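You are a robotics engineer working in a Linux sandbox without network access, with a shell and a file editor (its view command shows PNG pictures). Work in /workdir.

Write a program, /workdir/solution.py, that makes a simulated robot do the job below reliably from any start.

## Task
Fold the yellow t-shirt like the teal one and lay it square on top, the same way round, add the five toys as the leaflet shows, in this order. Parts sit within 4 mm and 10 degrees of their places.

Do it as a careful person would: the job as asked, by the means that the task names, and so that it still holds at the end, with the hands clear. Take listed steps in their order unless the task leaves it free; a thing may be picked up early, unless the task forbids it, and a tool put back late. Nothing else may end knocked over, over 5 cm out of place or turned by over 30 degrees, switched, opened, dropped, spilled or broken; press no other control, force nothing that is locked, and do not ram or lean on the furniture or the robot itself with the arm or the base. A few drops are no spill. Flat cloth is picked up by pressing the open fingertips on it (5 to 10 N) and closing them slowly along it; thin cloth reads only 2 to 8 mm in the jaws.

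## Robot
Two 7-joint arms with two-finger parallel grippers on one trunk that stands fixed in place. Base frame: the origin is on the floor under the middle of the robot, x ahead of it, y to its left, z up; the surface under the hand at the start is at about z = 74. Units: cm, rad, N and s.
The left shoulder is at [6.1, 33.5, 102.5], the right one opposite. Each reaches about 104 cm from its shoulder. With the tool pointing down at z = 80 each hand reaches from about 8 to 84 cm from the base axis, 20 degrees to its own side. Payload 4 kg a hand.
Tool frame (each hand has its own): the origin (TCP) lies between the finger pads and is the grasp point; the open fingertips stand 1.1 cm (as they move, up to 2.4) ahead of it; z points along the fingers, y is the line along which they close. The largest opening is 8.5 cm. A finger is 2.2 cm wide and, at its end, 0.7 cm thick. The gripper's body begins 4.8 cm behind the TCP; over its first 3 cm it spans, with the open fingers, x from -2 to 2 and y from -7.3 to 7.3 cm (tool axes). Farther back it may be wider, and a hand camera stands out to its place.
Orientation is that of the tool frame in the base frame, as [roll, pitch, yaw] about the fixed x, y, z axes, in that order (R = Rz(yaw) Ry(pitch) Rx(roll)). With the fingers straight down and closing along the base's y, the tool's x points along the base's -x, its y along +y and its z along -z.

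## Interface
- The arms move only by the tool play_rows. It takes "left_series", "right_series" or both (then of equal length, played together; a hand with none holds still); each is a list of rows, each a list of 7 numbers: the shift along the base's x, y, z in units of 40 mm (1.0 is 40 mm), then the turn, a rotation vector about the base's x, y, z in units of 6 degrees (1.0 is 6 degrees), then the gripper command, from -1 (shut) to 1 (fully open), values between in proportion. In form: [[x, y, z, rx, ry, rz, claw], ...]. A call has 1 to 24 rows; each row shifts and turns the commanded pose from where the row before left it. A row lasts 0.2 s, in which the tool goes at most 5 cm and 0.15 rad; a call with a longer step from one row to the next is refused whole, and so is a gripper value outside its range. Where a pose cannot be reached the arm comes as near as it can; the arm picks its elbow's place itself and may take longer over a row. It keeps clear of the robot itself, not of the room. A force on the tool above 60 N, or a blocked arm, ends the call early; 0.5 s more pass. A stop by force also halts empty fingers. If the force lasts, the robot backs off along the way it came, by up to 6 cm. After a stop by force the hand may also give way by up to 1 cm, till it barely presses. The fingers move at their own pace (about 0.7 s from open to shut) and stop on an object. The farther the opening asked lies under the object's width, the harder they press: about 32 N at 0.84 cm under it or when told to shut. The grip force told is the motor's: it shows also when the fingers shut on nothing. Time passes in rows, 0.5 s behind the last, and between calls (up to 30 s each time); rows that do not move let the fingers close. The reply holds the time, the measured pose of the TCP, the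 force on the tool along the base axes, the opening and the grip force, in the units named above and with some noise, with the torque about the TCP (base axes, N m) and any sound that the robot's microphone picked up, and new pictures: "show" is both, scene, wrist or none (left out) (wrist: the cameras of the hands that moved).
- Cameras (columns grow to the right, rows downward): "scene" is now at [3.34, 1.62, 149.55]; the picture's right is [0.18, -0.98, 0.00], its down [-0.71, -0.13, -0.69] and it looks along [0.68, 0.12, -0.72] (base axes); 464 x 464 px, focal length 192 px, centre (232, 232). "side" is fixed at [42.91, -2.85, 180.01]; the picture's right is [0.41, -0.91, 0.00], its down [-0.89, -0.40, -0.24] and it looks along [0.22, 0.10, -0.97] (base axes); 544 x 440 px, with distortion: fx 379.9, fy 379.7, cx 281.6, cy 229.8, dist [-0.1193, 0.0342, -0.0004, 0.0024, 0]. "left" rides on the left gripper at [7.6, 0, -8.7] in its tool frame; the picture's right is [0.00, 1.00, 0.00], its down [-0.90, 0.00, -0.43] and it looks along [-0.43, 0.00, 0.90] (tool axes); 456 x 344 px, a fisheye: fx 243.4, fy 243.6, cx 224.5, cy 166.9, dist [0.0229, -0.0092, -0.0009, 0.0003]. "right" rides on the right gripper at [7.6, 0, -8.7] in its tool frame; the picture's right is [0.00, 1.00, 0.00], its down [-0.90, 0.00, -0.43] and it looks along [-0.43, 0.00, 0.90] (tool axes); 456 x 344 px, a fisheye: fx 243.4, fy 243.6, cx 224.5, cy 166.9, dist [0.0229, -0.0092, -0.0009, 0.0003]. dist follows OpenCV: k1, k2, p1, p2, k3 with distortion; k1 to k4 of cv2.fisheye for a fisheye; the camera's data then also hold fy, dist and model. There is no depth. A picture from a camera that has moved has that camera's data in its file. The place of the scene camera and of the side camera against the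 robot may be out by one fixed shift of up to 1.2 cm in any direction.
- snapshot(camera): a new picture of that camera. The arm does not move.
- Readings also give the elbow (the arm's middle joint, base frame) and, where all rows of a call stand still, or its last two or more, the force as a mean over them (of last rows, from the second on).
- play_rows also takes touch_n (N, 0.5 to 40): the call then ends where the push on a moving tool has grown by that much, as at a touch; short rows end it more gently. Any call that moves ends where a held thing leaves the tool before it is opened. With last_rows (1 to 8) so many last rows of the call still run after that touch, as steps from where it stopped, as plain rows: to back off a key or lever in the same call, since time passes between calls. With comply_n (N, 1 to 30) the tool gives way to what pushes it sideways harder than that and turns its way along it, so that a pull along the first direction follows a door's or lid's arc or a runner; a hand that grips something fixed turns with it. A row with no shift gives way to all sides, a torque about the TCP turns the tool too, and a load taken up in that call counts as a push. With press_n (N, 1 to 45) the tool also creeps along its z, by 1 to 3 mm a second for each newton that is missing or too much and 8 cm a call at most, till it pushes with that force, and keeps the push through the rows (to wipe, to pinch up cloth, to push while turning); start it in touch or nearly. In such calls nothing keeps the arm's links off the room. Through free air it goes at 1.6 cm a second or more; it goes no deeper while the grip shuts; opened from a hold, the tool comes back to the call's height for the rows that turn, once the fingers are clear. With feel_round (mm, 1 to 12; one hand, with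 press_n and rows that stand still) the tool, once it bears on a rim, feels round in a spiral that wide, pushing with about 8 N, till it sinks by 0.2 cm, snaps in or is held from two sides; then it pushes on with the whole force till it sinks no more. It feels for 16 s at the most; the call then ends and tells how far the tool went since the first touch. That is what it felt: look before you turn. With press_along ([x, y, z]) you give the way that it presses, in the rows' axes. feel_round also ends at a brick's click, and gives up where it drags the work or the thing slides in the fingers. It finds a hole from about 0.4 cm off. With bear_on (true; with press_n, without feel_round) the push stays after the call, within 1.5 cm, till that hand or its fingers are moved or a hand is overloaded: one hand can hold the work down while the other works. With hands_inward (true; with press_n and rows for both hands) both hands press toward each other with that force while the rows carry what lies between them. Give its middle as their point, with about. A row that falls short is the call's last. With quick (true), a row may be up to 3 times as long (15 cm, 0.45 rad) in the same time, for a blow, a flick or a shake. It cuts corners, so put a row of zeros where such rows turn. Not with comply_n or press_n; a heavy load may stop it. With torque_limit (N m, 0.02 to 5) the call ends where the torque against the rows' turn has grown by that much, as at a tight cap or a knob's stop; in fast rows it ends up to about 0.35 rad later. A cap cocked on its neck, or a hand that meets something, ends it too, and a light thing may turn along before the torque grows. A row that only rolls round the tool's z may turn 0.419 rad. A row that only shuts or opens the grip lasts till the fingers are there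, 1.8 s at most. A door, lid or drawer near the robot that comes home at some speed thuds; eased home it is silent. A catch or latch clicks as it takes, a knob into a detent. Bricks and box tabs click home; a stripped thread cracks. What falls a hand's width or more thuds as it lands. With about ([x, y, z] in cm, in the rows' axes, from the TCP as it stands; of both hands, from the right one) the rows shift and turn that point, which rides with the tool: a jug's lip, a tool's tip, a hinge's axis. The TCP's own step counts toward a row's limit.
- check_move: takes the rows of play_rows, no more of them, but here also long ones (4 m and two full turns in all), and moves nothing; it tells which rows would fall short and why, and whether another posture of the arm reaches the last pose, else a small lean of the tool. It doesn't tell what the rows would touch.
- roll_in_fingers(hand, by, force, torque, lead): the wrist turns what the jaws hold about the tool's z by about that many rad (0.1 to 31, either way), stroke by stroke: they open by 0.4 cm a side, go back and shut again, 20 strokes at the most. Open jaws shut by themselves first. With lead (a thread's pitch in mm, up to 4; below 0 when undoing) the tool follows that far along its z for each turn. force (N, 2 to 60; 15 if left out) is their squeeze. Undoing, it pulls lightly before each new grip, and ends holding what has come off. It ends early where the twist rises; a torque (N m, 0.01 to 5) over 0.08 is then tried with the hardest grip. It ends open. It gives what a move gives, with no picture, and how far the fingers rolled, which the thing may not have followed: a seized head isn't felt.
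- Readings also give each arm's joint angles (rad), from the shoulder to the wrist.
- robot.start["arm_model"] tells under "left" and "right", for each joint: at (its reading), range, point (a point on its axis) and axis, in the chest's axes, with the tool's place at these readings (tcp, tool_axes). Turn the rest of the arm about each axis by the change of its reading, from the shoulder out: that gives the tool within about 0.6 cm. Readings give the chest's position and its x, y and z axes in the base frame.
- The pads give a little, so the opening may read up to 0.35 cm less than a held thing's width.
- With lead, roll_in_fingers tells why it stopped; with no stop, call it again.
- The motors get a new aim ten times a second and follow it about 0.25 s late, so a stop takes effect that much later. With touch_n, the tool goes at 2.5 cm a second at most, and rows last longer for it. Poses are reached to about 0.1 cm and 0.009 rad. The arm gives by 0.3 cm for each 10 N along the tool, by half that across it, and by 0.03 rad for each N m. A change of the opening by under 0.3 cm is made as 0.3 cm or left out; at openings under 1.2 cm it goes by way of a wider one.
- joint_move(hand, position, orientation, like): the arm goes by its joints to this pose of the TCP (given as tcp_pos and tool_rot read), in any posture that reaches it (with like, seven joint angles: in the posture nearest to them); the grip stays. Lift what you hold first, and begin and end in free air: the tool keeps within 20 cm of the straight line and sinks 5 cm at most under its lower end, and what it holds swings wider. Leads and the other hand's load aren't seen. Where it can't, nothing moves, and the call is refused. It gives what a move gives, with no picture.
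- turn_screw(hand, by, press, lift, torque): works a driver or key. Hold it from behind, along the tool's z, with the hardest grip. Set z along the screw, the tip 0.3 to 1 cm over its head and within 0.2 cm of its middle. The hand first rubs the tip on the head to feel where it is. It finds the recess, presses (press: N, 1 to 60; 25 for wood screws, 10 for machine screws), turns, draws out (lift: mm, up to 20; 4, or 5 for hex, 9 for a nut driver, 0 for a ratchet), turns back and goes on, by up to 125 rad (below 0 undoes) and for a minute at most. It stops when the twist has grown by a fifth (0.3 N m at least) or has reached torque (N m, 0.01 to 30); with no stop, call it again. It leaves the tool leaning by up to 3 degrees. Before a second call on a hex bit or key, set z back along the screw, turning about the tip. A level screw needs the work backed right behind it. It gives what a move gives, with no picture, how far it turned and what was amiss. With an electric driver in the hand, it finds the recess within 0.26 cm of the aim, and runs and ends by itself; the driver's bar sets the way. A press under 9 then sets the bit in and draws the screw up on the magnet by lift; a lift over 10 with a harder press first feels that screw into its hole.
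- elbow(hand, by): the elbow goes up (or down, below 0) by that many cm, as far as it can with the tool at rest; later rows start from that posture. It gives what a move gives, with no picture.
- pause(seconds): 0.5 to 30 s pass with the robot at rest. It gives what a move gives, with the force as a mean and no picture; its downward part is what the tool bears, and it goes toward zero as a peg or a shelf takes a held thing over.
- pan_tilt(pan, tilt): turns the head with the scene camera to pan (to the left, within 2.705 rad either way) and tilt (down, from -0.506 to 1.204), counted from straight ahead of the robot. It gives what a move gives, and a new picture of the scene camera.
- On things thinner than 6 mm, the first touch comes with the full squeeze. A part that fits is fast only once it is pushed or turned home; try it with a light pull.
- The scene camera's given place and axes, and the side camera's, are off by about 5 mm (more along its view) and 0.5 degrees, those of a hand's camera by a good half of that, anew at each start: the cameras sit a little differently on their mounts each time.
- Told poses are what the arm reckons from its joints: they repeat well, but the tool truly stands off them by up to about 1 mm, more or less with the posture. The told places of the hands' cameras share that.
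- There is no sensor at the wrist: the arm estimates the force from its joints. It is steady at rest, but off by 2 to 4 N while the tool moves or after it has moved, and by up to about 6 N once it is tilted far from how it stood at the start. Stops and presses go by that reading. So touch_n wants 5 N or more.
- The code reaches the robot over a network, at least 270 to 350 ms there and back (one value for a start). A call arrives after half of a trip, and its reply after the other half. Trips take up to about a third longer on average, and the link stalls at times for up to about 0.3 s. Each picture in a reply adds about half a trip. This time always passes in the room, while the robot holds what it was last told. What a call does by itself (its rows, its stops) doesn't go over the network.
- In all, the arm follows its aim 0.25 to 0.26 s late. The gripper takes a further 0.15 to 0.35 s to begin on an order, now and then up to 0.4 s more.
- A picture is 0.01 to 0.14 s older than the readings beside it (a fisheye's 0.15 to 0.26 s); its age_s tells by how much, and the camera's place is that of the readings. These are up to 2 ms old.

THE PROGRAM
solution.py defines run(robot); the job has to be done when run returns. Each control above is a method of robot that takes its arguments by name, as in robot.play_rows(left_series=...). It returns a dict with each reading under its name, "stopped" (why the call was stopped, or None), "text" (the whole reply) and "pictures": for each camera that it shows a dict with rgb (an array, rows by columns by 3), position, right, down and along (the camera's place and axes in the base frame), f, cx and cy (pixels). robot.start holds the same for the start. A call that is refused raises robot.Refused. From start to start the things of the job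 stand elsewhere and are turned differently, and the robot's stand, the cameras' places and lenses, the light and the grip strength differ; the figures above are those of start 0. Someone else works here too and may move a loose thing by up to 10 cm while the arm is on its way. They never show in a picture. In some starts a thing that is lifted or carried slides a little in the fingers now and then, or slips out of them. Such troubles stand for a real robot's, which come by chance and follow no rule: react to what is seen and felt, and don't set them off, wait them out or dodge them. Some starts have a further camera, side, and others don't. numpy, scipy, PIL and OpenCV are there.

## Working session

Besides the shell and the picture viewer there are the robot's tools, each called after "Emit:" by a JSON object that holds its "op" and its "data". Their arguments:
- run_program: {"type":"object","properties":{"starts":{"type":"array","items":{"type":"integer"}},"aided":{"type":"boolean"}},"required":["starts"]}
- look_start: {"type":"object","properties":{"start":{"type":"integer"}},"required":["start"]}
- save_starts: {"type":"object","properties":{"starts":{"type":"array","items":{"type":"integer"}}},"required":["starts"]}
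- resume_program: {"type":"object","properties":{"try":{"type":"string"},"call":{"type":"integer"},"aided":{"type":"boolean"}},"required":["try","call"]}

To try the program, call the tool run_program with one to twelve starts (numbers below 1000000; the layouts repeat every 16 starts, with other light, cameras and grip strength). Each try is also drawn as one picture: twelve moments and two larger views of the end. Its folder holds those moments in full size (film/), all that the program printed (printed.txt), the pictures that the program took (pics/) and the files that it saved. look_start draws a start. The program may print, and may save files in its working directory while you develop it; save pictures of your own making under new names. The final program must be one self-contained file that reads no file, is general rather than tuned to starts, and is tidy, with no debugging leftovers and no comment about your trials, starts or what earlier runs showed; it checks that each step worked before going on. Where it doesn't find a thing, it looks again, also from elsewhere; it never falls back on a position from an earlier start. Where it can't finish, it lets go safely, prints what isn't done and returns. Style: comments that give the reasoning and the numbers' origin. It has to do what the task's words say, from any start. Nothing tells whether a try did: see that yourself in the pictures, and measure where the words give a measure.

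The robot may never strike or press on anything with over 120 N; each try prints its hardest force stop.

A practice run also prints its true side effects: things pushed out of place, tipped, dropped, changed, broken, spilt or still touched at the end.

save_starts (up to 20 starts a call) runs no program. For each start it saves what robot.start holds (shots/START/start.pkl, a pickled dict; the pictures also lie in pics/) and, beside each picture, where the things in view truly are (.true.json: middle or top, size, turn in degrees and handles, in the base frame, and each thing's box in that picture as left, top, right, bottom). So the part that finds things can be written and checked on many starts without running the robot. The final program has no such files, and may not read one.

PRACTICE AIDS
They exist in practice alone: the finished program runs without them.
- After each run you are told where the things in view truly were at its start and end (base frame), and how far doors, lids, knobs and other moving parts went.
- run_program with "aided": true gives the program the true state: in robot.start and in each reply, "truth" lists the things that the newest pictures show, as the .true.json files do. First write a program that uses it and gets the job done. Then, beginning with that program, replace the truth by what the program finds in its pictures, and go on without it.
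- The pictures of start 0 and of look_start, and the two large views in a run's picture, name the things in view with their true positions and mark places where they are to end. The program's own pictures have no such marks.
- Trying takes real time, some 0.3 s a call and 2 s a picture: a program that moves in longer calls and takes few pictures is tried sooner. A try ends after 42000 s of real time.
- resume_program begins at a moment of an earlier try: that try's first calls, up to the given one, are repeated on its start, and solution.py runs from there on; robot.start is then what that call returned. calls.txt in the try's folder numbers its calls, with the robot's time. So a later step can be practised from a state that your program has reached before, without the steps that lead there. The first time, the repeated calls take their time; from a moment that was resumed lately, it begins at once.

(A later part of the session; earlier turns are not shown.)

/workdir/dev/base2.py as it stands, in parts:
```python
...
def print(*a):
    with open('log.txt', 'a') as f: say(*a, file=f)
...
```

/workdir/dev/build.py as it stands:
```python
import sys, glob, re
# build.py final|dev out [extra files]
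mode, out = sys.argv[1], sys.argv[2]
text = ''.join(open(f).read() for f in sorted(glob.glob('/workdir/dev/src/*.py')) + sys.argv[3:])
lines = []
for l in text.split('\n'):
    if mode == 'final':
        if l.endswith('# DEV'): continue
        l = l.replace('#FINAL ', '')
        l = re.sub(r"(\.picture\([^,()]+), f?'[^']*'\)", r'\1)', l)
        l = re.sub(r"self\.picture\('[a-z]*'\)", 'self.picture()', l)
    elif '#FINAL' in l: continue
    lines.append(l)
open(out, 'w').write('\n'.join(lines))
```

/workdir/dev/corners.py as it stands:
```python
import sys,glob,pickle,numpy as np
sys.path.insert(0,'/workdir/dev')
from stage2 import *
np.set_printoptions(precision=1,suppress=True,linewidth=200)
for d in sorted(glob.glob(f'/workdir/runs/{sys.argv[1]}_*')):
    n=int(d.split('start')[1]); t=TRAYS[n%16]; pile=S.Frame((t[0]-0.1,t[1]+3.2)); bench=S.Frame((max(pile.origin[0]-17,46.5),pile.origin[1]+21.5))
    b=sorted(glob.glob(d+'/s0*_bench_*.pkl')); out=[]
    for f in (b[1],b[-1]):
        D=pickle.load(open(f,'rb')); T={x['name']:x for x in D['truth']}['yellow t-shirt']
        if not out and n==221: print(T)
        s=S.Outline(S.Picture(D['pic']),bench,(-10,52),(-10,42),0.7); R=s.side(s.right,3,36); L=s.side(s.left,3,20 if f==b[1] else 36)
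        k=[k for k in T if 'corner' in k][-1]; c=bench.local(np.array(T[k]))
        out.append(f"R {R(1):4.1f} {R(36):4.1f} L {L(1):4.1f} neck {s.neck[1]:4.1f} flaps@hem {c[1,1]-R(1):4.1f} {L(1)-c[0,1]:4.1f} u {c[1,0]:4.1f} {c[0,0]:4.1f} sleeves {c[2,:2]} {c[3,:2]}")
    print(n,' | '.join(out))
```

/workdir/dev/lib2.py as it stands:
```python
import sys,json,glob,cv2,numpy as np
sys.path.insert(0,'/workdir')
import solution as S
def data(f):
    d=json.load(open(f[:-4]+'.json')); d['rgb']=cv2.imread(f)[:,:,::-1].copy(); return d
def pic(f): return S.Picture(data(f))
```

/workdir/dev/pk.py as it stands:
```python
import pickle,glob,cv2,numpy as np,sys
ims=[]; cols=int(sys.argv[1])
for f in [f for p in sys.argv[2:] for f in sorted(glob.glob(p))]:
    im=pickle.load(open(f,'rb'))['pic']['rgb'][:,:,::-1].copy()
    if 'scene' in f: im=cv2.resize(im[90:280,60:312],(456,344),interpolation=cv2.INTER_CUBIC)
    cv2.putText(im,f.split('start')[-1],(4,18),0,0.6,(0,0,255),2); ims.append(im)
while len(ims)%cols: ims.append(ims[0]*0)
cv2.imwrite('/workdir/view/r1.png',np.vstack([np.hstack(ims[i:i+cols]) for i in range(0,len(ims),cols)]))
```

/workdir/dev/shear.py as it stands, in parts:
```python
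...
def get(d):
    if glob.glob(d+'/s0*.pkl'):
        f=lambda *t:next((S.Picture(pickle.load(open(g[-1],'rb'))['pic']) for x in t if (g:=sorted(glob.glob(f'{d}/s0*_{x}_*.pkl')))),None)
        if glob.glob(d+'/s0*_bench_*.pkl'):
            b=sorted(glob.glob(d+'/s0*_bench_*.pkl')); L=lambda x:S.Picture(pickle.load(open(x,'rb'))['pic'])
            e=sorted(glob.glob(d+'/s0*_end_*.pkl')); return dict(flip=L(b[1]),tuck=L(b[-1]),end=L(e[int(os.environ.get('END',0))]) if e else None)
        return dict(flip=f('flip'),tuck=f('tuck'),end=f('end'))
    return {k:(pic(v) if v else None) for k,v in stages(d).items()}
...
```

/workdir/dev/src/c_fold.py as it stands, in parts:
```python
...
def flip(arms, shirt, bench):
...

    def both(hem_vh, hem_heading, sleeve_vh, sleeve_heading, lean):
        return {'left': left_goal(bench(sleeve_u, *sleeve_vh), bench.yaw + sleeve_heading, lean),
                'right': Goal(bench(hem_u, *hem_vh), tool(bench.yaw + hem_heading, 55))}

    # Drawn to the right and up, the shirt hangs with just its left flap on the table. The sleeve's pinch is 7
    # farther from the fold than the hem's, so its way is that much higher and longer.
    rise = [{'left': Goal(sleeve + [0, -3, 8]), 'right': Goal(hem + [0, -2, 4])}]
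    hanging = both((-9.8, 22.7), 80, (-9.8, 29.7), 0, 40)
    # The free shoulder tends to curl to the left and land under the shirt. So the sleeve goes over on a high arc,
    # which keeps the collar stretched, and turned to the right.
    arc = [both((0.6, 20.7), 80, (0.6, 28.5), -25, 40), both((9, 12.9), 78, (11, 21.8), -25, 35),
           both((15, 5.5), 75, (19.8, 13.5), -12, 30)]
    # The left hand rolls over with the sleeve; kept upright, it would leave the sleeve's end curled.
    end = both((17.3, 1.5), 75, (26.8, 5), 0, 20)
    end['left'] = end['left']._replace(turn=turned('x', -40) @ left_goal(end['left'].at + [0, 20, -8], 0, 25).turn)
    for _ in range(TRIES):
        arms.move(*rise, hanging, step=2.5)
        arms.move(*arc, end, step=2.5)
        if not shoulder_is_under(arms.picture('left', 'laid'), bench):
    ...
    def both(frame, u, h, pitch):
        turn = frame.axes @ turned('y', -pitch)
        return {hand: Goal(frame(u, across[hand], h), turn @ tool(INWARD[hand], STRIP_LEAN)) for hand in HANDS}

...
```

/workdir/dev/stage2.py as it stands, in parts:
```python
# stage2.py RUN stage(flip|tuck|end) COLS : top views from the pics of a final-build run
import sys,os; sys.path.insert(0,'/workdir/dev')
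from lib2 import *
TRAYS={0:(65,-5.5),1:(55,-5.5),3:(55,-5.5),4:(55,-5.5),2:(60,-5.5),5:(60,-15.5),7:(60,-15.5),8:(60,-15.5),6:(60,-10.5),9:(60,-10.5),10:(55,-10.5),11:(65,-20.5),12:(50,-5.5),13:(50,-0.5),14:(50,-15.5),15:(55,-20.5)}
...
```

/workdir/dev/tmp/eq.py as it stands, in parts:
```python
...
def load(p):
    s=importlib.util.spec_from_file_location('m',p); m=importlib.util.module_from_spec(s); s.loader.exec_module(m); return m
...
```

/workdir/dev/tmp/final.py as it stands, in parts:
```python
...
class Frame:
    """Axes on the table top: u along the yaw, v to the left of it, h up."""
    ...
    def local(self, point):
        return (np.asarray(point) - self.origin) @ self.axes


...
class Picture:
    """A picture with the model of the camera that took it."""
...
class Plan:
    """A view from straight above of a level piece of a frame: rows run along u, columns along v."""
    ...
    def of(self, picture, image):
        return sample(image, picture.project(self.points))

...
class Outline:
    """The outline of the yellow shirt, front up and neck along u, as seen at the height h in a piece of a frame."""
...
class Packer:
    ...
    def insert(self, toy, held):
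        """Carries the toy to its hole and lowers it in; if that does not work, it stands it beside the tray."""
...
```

View /workdir/view/tuck.png

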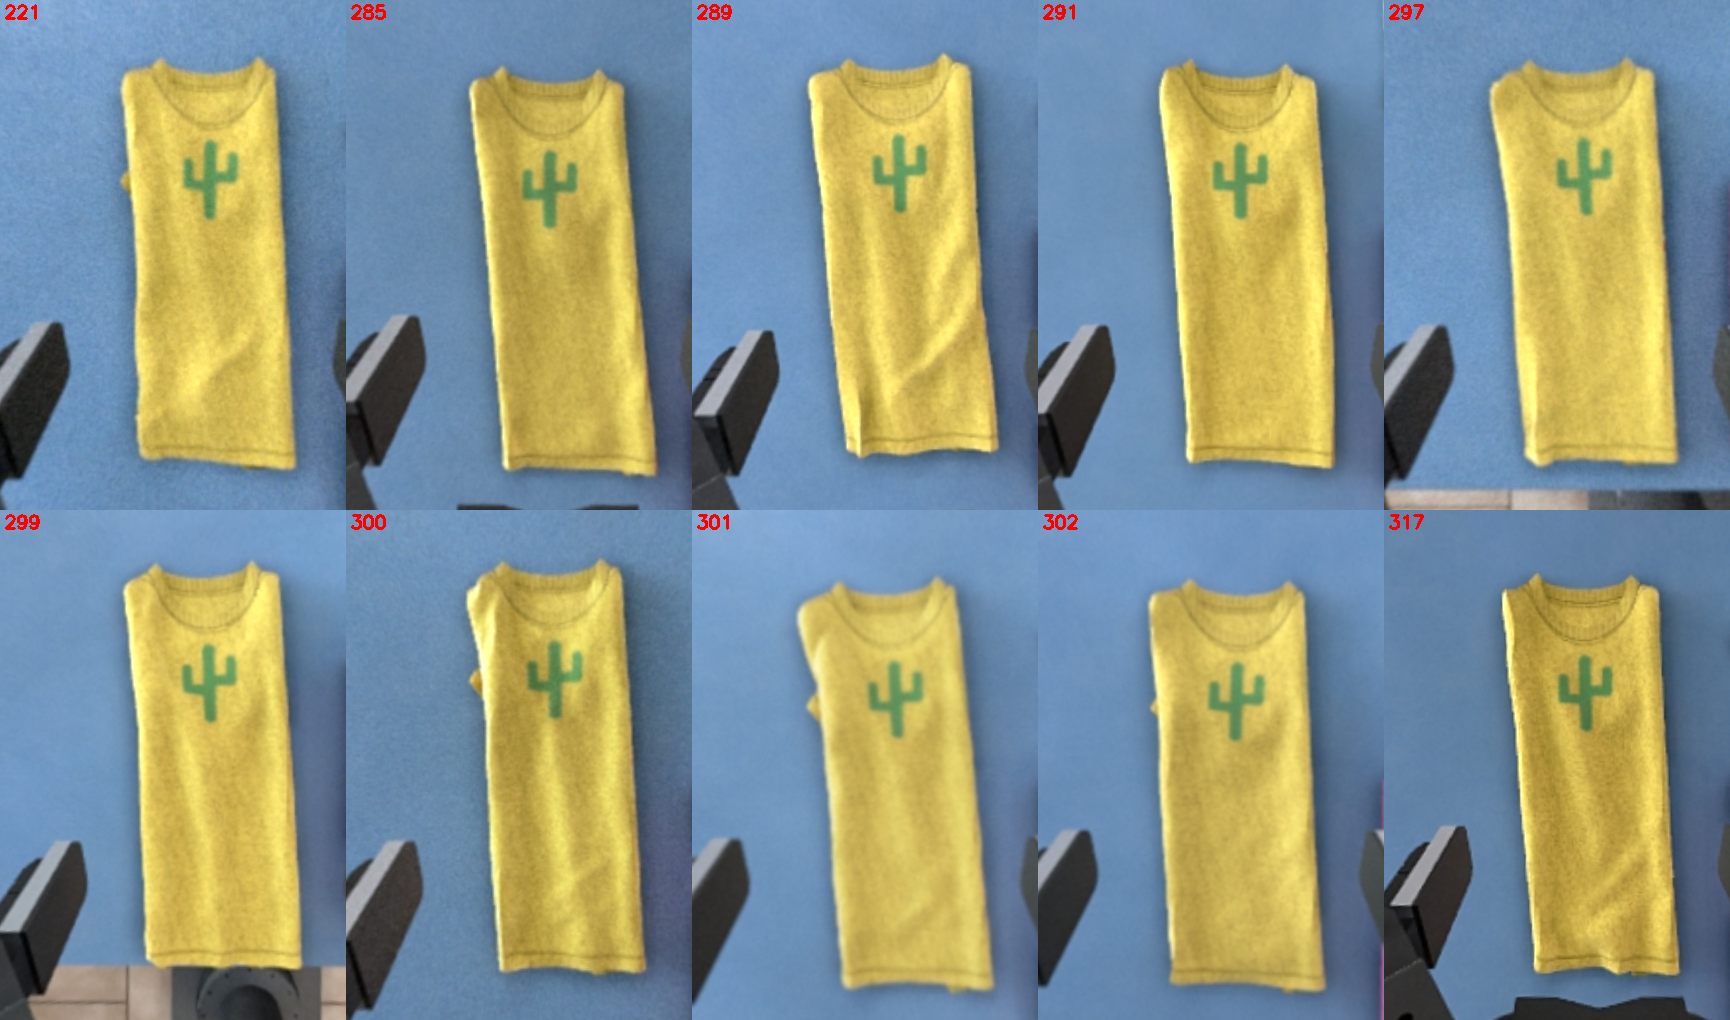

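View /workdir/view/end.png

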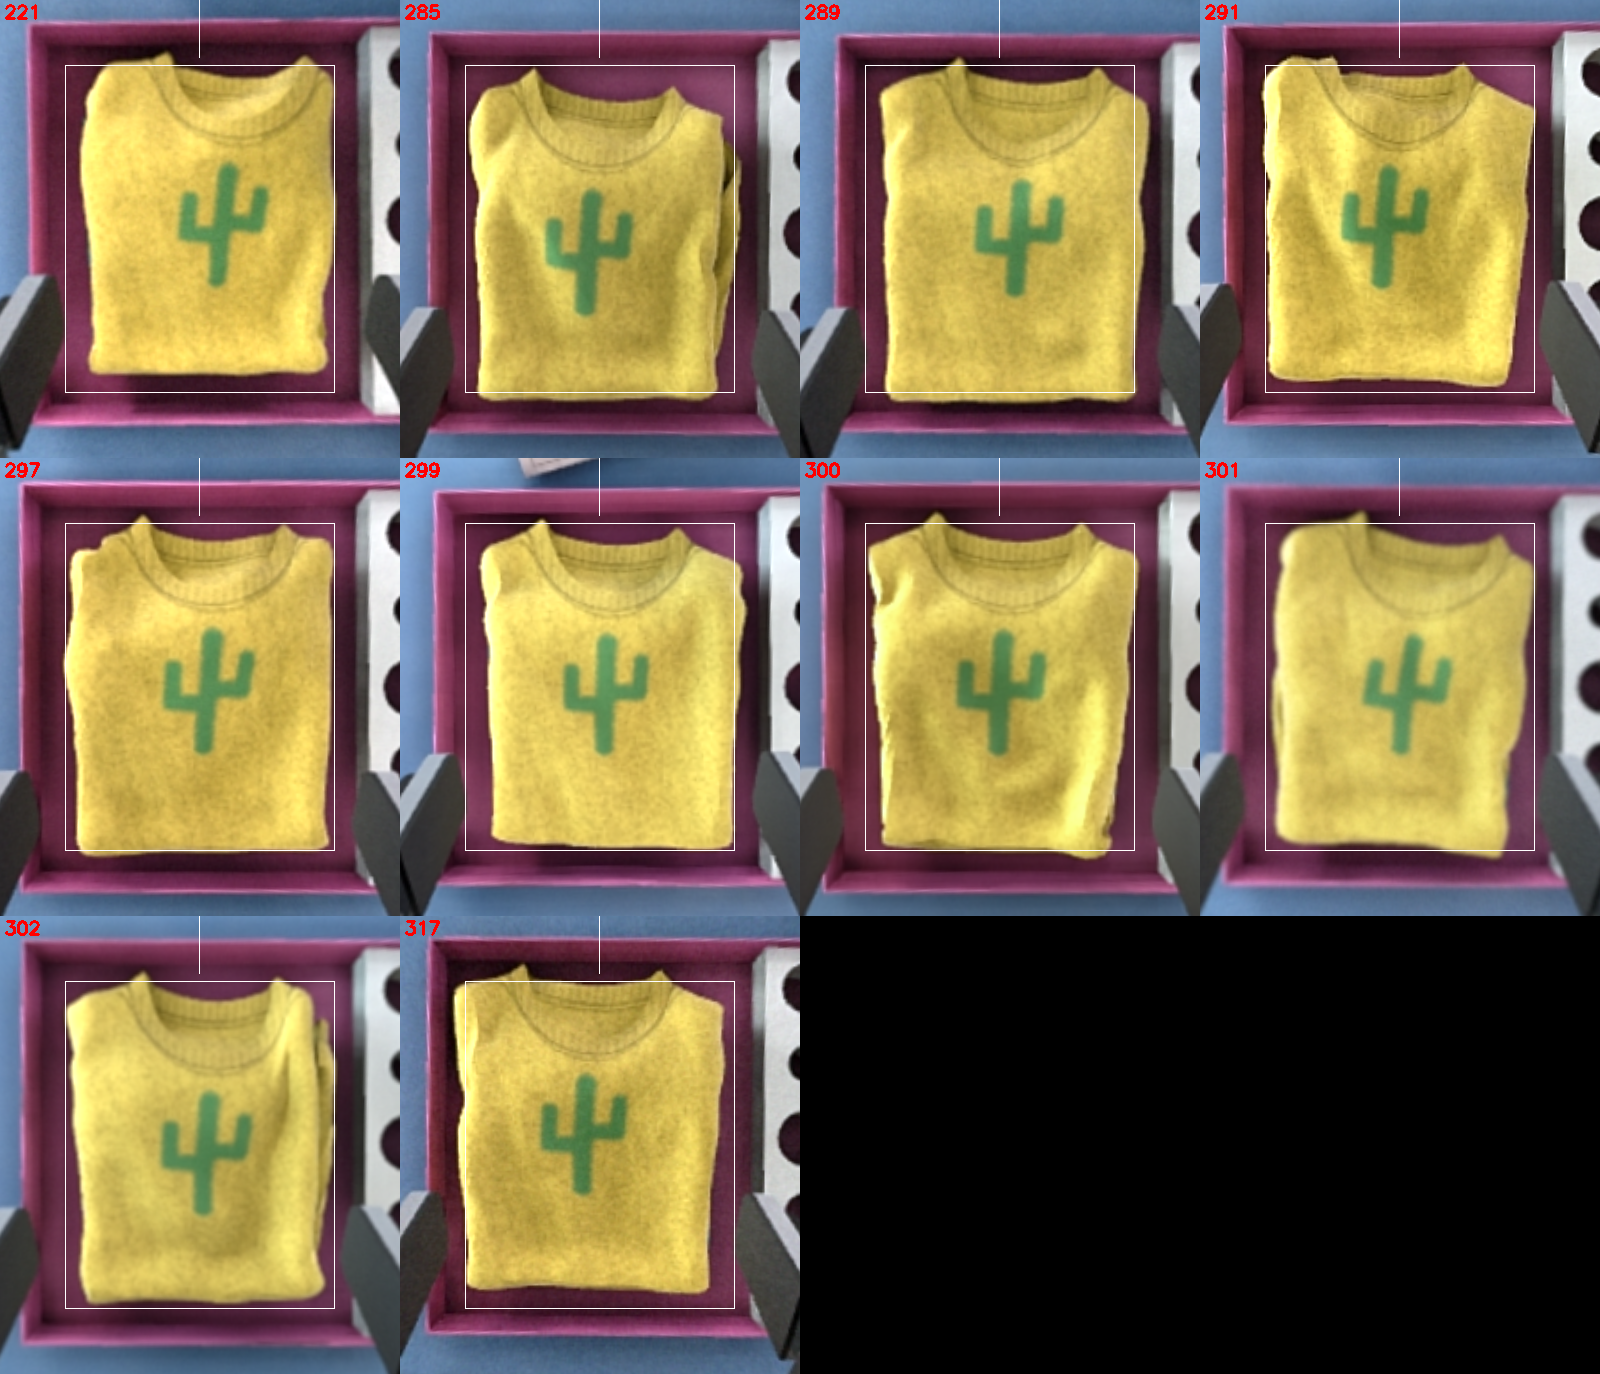

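```bash
cd /workdir; python3 - <<'E'
p='dev/src/c_fold.py'; s=open(p).read()
s=s.replace("hanging = both((-9.8, 22.7), 80,","hanging = both((-6.5, 22), 80,").replace("arc = [both((0.6, 20.7), 80,","arc = [both((2.5, 20), 80,").replace("both((9, 12.9), 78,","both((9.5, 12.9), 78,")
open(p,'w').write(s)
E
python3 dev/build.py dev solution.py dev/x_37.py; python3 -c "import solution"; python3 dev/pk.py 4 'runs/037_start301/s*_hang_*.pkl' 'runs/037_start301/s*_lay_*.pkl' 'runs/037_start301/s*_free_*.pkl' 'runs/037_start285/s*_hang_*.pkl' 'runs/037_start285/s*_lay_*.pkl' 'runs/037_start285/s*_free_*.pkl'
```

```text
(no output)
```

View /workdir/view/r1.png

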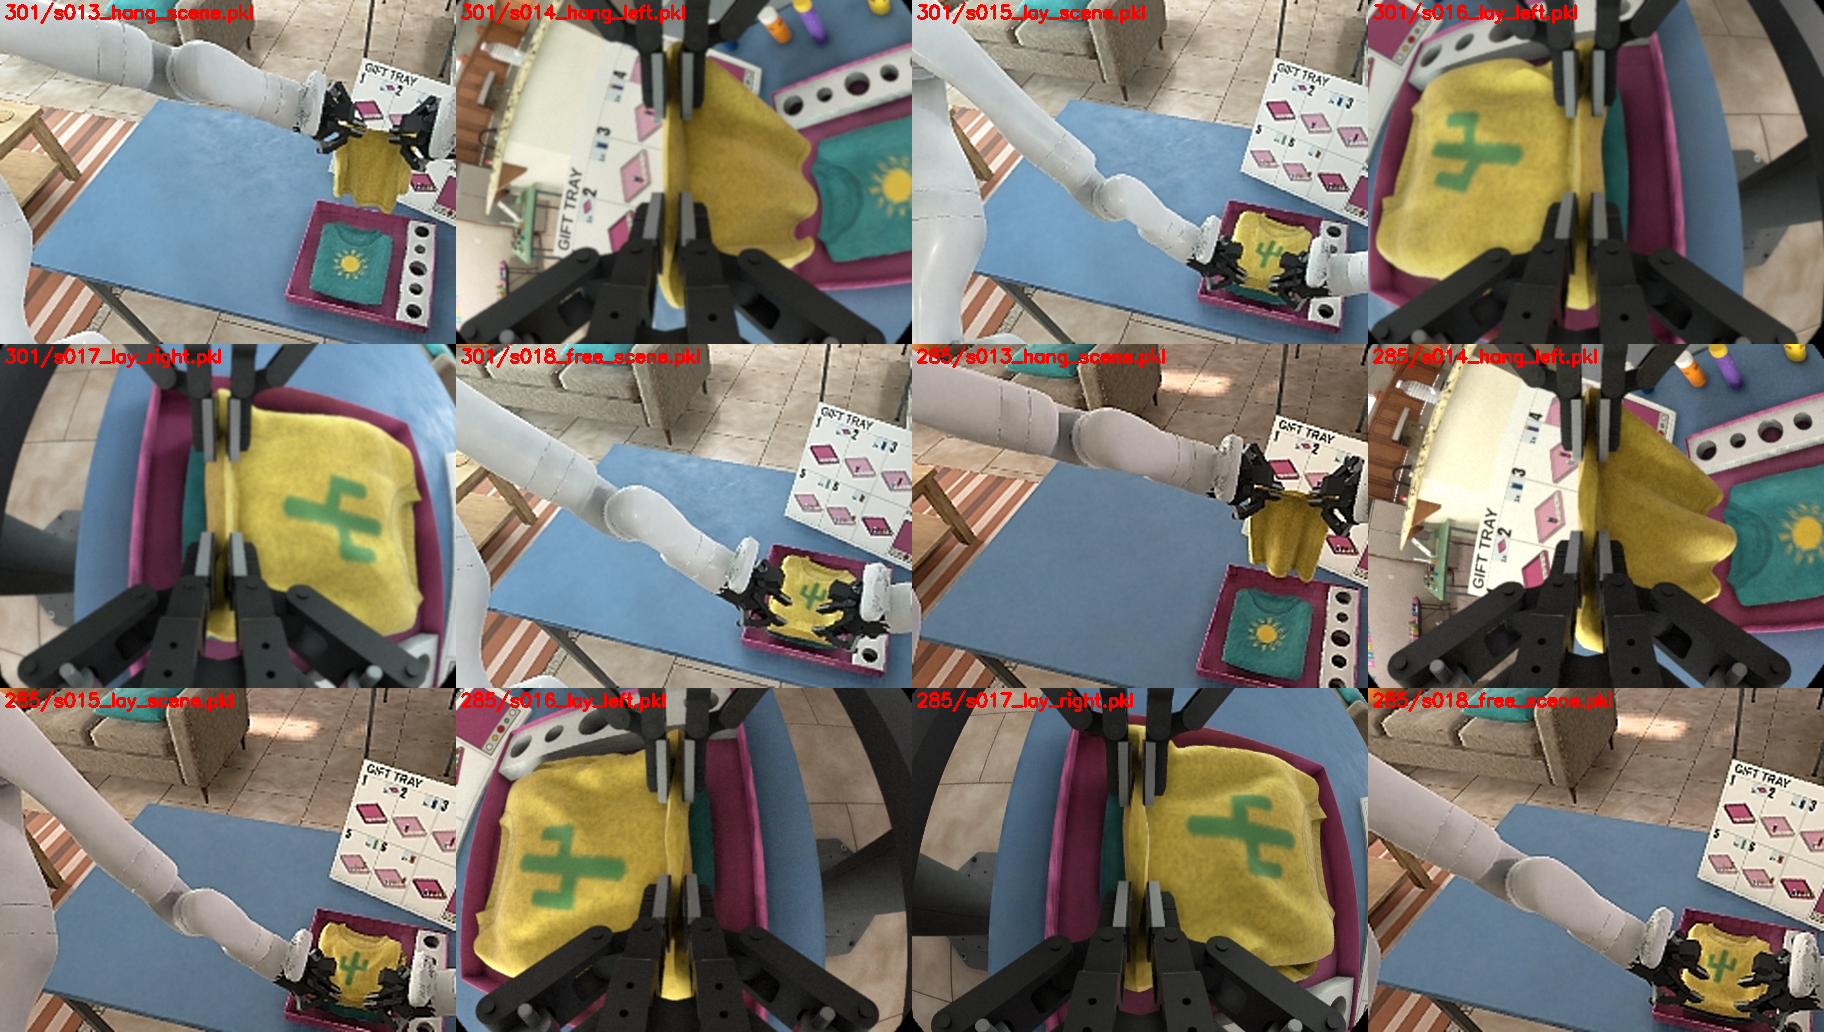

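```bash
cd /workdir; cat > dev/laym.py <<'E'
import sys,glob,pickle,numpy as np
sys.path.insert(0,'/workdir/dev')
from stage2 import *
np.set_printoptions(precision=1,suppress=True,linewidth=200)
ims=[]
for d in sorted(glob.glob(f'/workdir/runs/{sys.argv[1]}_*')):
    n=int(d.split('start')[1]); t=TRAYS[n%16]; pile=S.Frame((t[0]-0.1,t[1]+3.2)); out=[]
    for f in sorted(glob.glob(d+'/s0*_lay_[lr]*.pkl')+glob.glob(d+'/s0*_end_*.pkl')):
        D=pickle.load(open(f,'rb')); T={x['name']:x for x in D['truth']}['yellow t-shirt']; p=S.Picture(D['pic'])
        try:
            s=S.Outline(p,pile,(-5,20),(-18,18),4.0); k=(s.u>3)&(s.u<7)
            out.append(f"{f.split('_')[-2][:1]}{f.split('_')[-1][0]} {s.neck} true {pile.local(T['neck'])[:2]} L {s.left.max():4.1f} R {s.right.min():5.1f}")
        except S.Failed as e: out.append(str(e))
        plan=S.Plan(pile,(-14,16),(-14,14),4.0,0.11); im=np.uint8(np.clip(plan.of(p,p.rgb)/np.percentile(p.rgb,97)*235,0,255))[::-1,::-1,::-1].copy()
        c=lambda u,v:(int((14-v)/0.11),int((16-u)/0.11)); cv2.rectangle(im,c(11.45,9.45),c(-11.45,-9.45),(255,255,255),1); cv2.line(im,c(16,0),c(12,0),(255,255,255),1)
        cv2.putText(im,str(n)+f[f.rindex('/s')+5:-4],(4,18),0,0.5,(0,0,255),2); ims.append(im)
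    print(n,' | '.join(out))
cols=int(sys.argv[2])
while len(ims)%cols: ims.append(ims[0]*0)
cv2.imwrite('/workdir/view/r1.png',np.vstack([np.hstack(ims[i:i+cols]) for i in range(0,len(ims),cols)]))
E
python3 dev/laym.py 037 6
```

```text
221 ll [12.8 -1.9] true [10.8 -2.3] L  8.8 R -10.0 | lr [12.9  0.2] true [10.8 -2.3] L 11.4 R  -8.8 | er [10.9 -2.4] true [10.8 -2.3] L  8.4 R  -9.6
285 ll [ 8.2 -0.2] true [9.7 0.3] L  9.2 R -10.6 | lr [ 8.3 -0.2] true [9.7 0.3] L 10.8 R -10.2 | er [ 9.1 -0.2] true [10.   0.1] L  9.4 R -10.0
289 ll [11.6 -0.9] true [11.4 -1.5] L  9.0 R -10.0 | lr [12.1 -0.8] true [11.4 -1.5] L  9.4 R -10.8 | er [10.3 -1.8] true [11.4 -1.5] L  8.4 R -10.6
291 ll [12.4  0.5] true [11.1  0.6] L 10.0 R -10.0 | lr [12.1  2.2] true [11.1  0.6] L 11.4 R  -9.2 | er [10.7  1. ] true [11.1  0.5] L  9.8 R  -9.6
297 ll [13.8 -1.4] true [10.7 -1. ] L  9.4 R -10.2 | lr [13.7 -0.1] true [10.7 -1. ] L 11.8 R -10.0 | er [10.3 -1. ] true [10.8 -1.1] L  9.6 R  -9.4
299 ll [12.9 -0.3] true [10.8 -0.2] L  9.0 R -12.2 | lr [12.7  0.5] true [10.8 -0.2] L 10.0 R  -9.0 | er [10.1 -0.6] true [10.9 -0.2] L  8.4 R -10.4
300 ll [12.2 -0.6] true [10.8 -0.5] L 10.0 R -10.6 | lr [12.2 -0.1] true [10.8 -0.5] L 10.4 R -10.4 | er [10.4 -0.6] true [10.8 -0.6] L  9.4 R  -9.8
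301 ll [12.4 -1.5] true [10.7 -2.1] L  8.8 R -10.6 | lr [11.1  0.1] true [10.7 -2.1] L  9.8 R  -9.6 | er [10.2 -1.8] true [10.7 -2.1] L  9.0 R  -9.6
302 ll [12.4 -1.6] true [10.6 -1. ] L  9.0 R -11.4 | lr [ 9.4 -1.4] true [10.5 -1. ] L 10.4 R -10.4 | er [10.4 -1. ] true [10.5 -1. ] L  9.4 R  -9.6
317 ll [11.8  0.5] true [11.5  0.9] L 10.2 R -10.0 | lr [12.2  1.9] true [11.5  0.9] L 11.6 R  -9.0 | er [11.2  0.8] true [11.6  0.8] L 10.6 R  -8.8
```

View /workdir/view/r1.png

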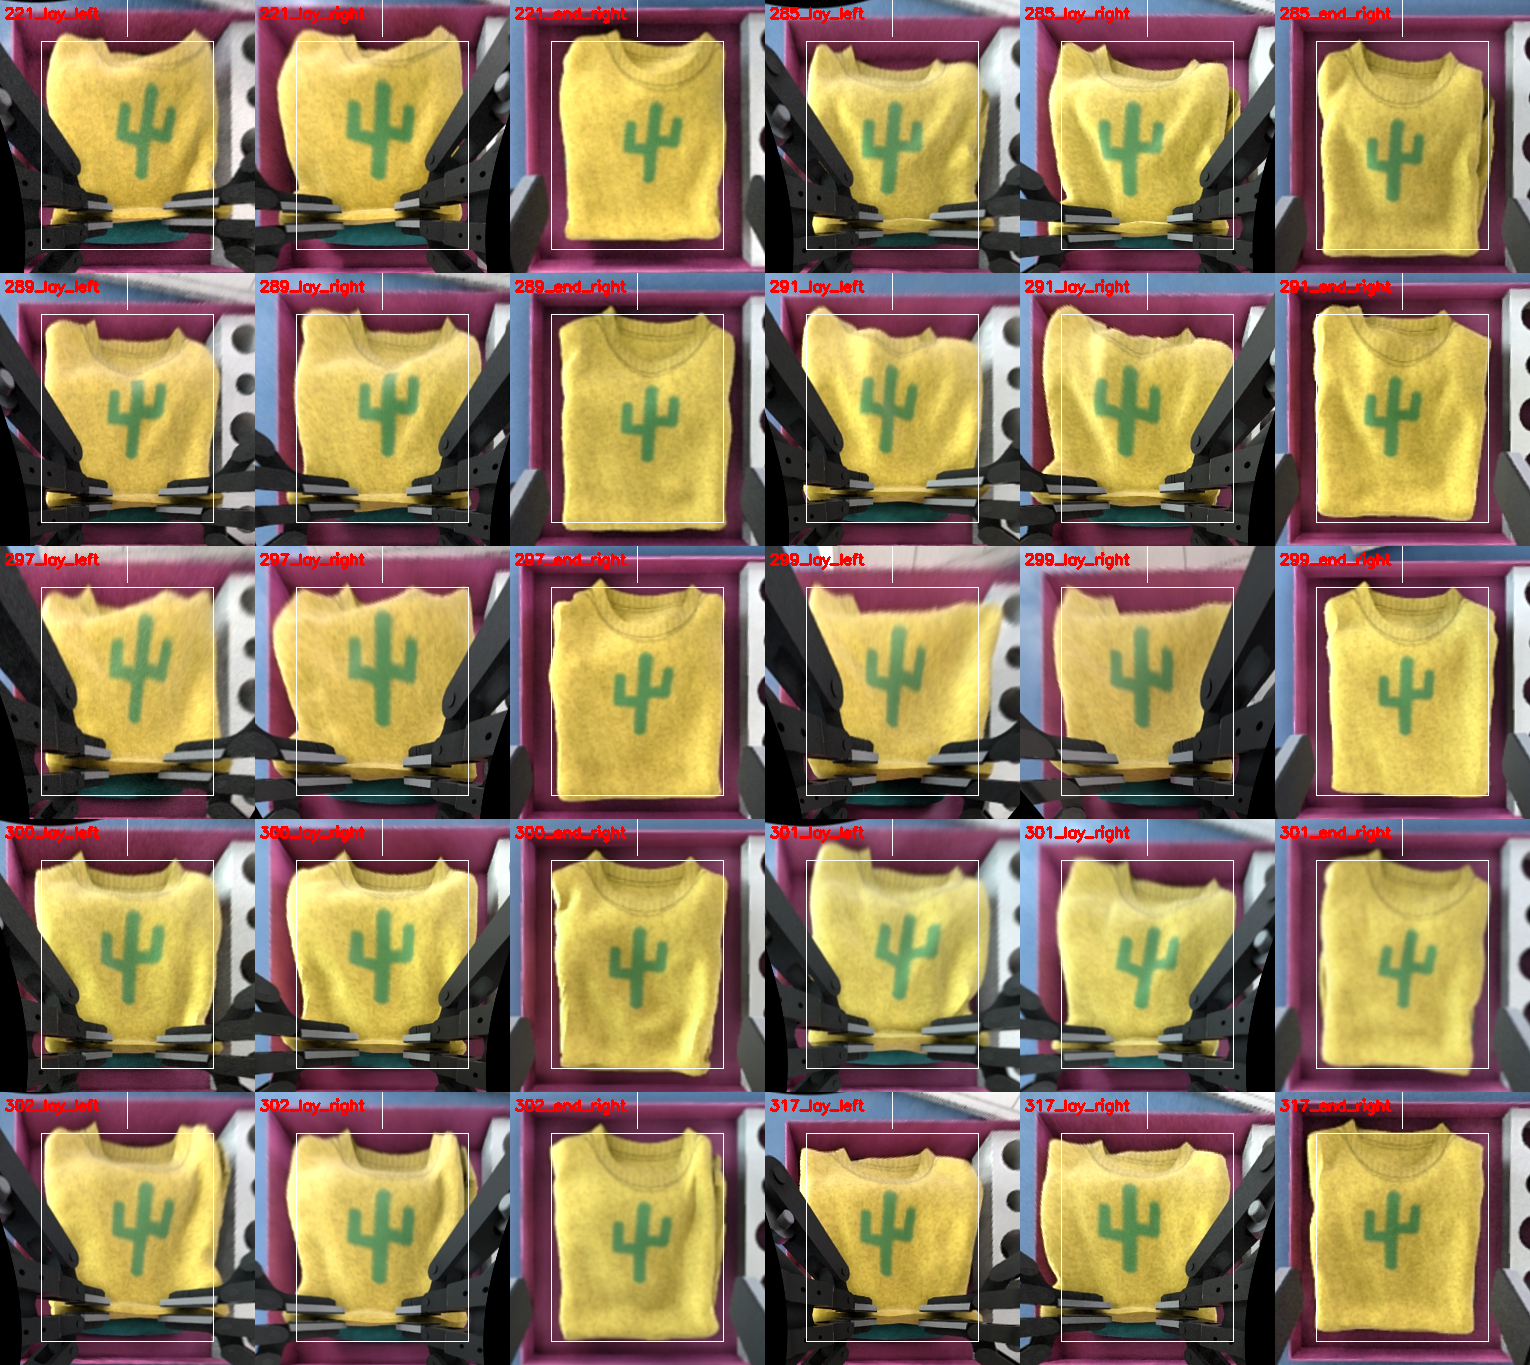

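```bash
cd /workdir; python3 dev/build.py dev solution.py dev/x_37.py; grep -n "hanging = \|arc = \|end = both" solution.py
```

```text
547:    hanging = both((-6.5, 22), 80, (-9.8, 29.7), 0, 40)
550:    arc = [both((2.5, 20), 80, (0.6, 28.5), -25, 40), both((9.5, 12.9), 78, (11, 21.8), -25, 35),
553:    end = both((17.3, 1.5), 75, (26.8, 5), 0, 20)
```

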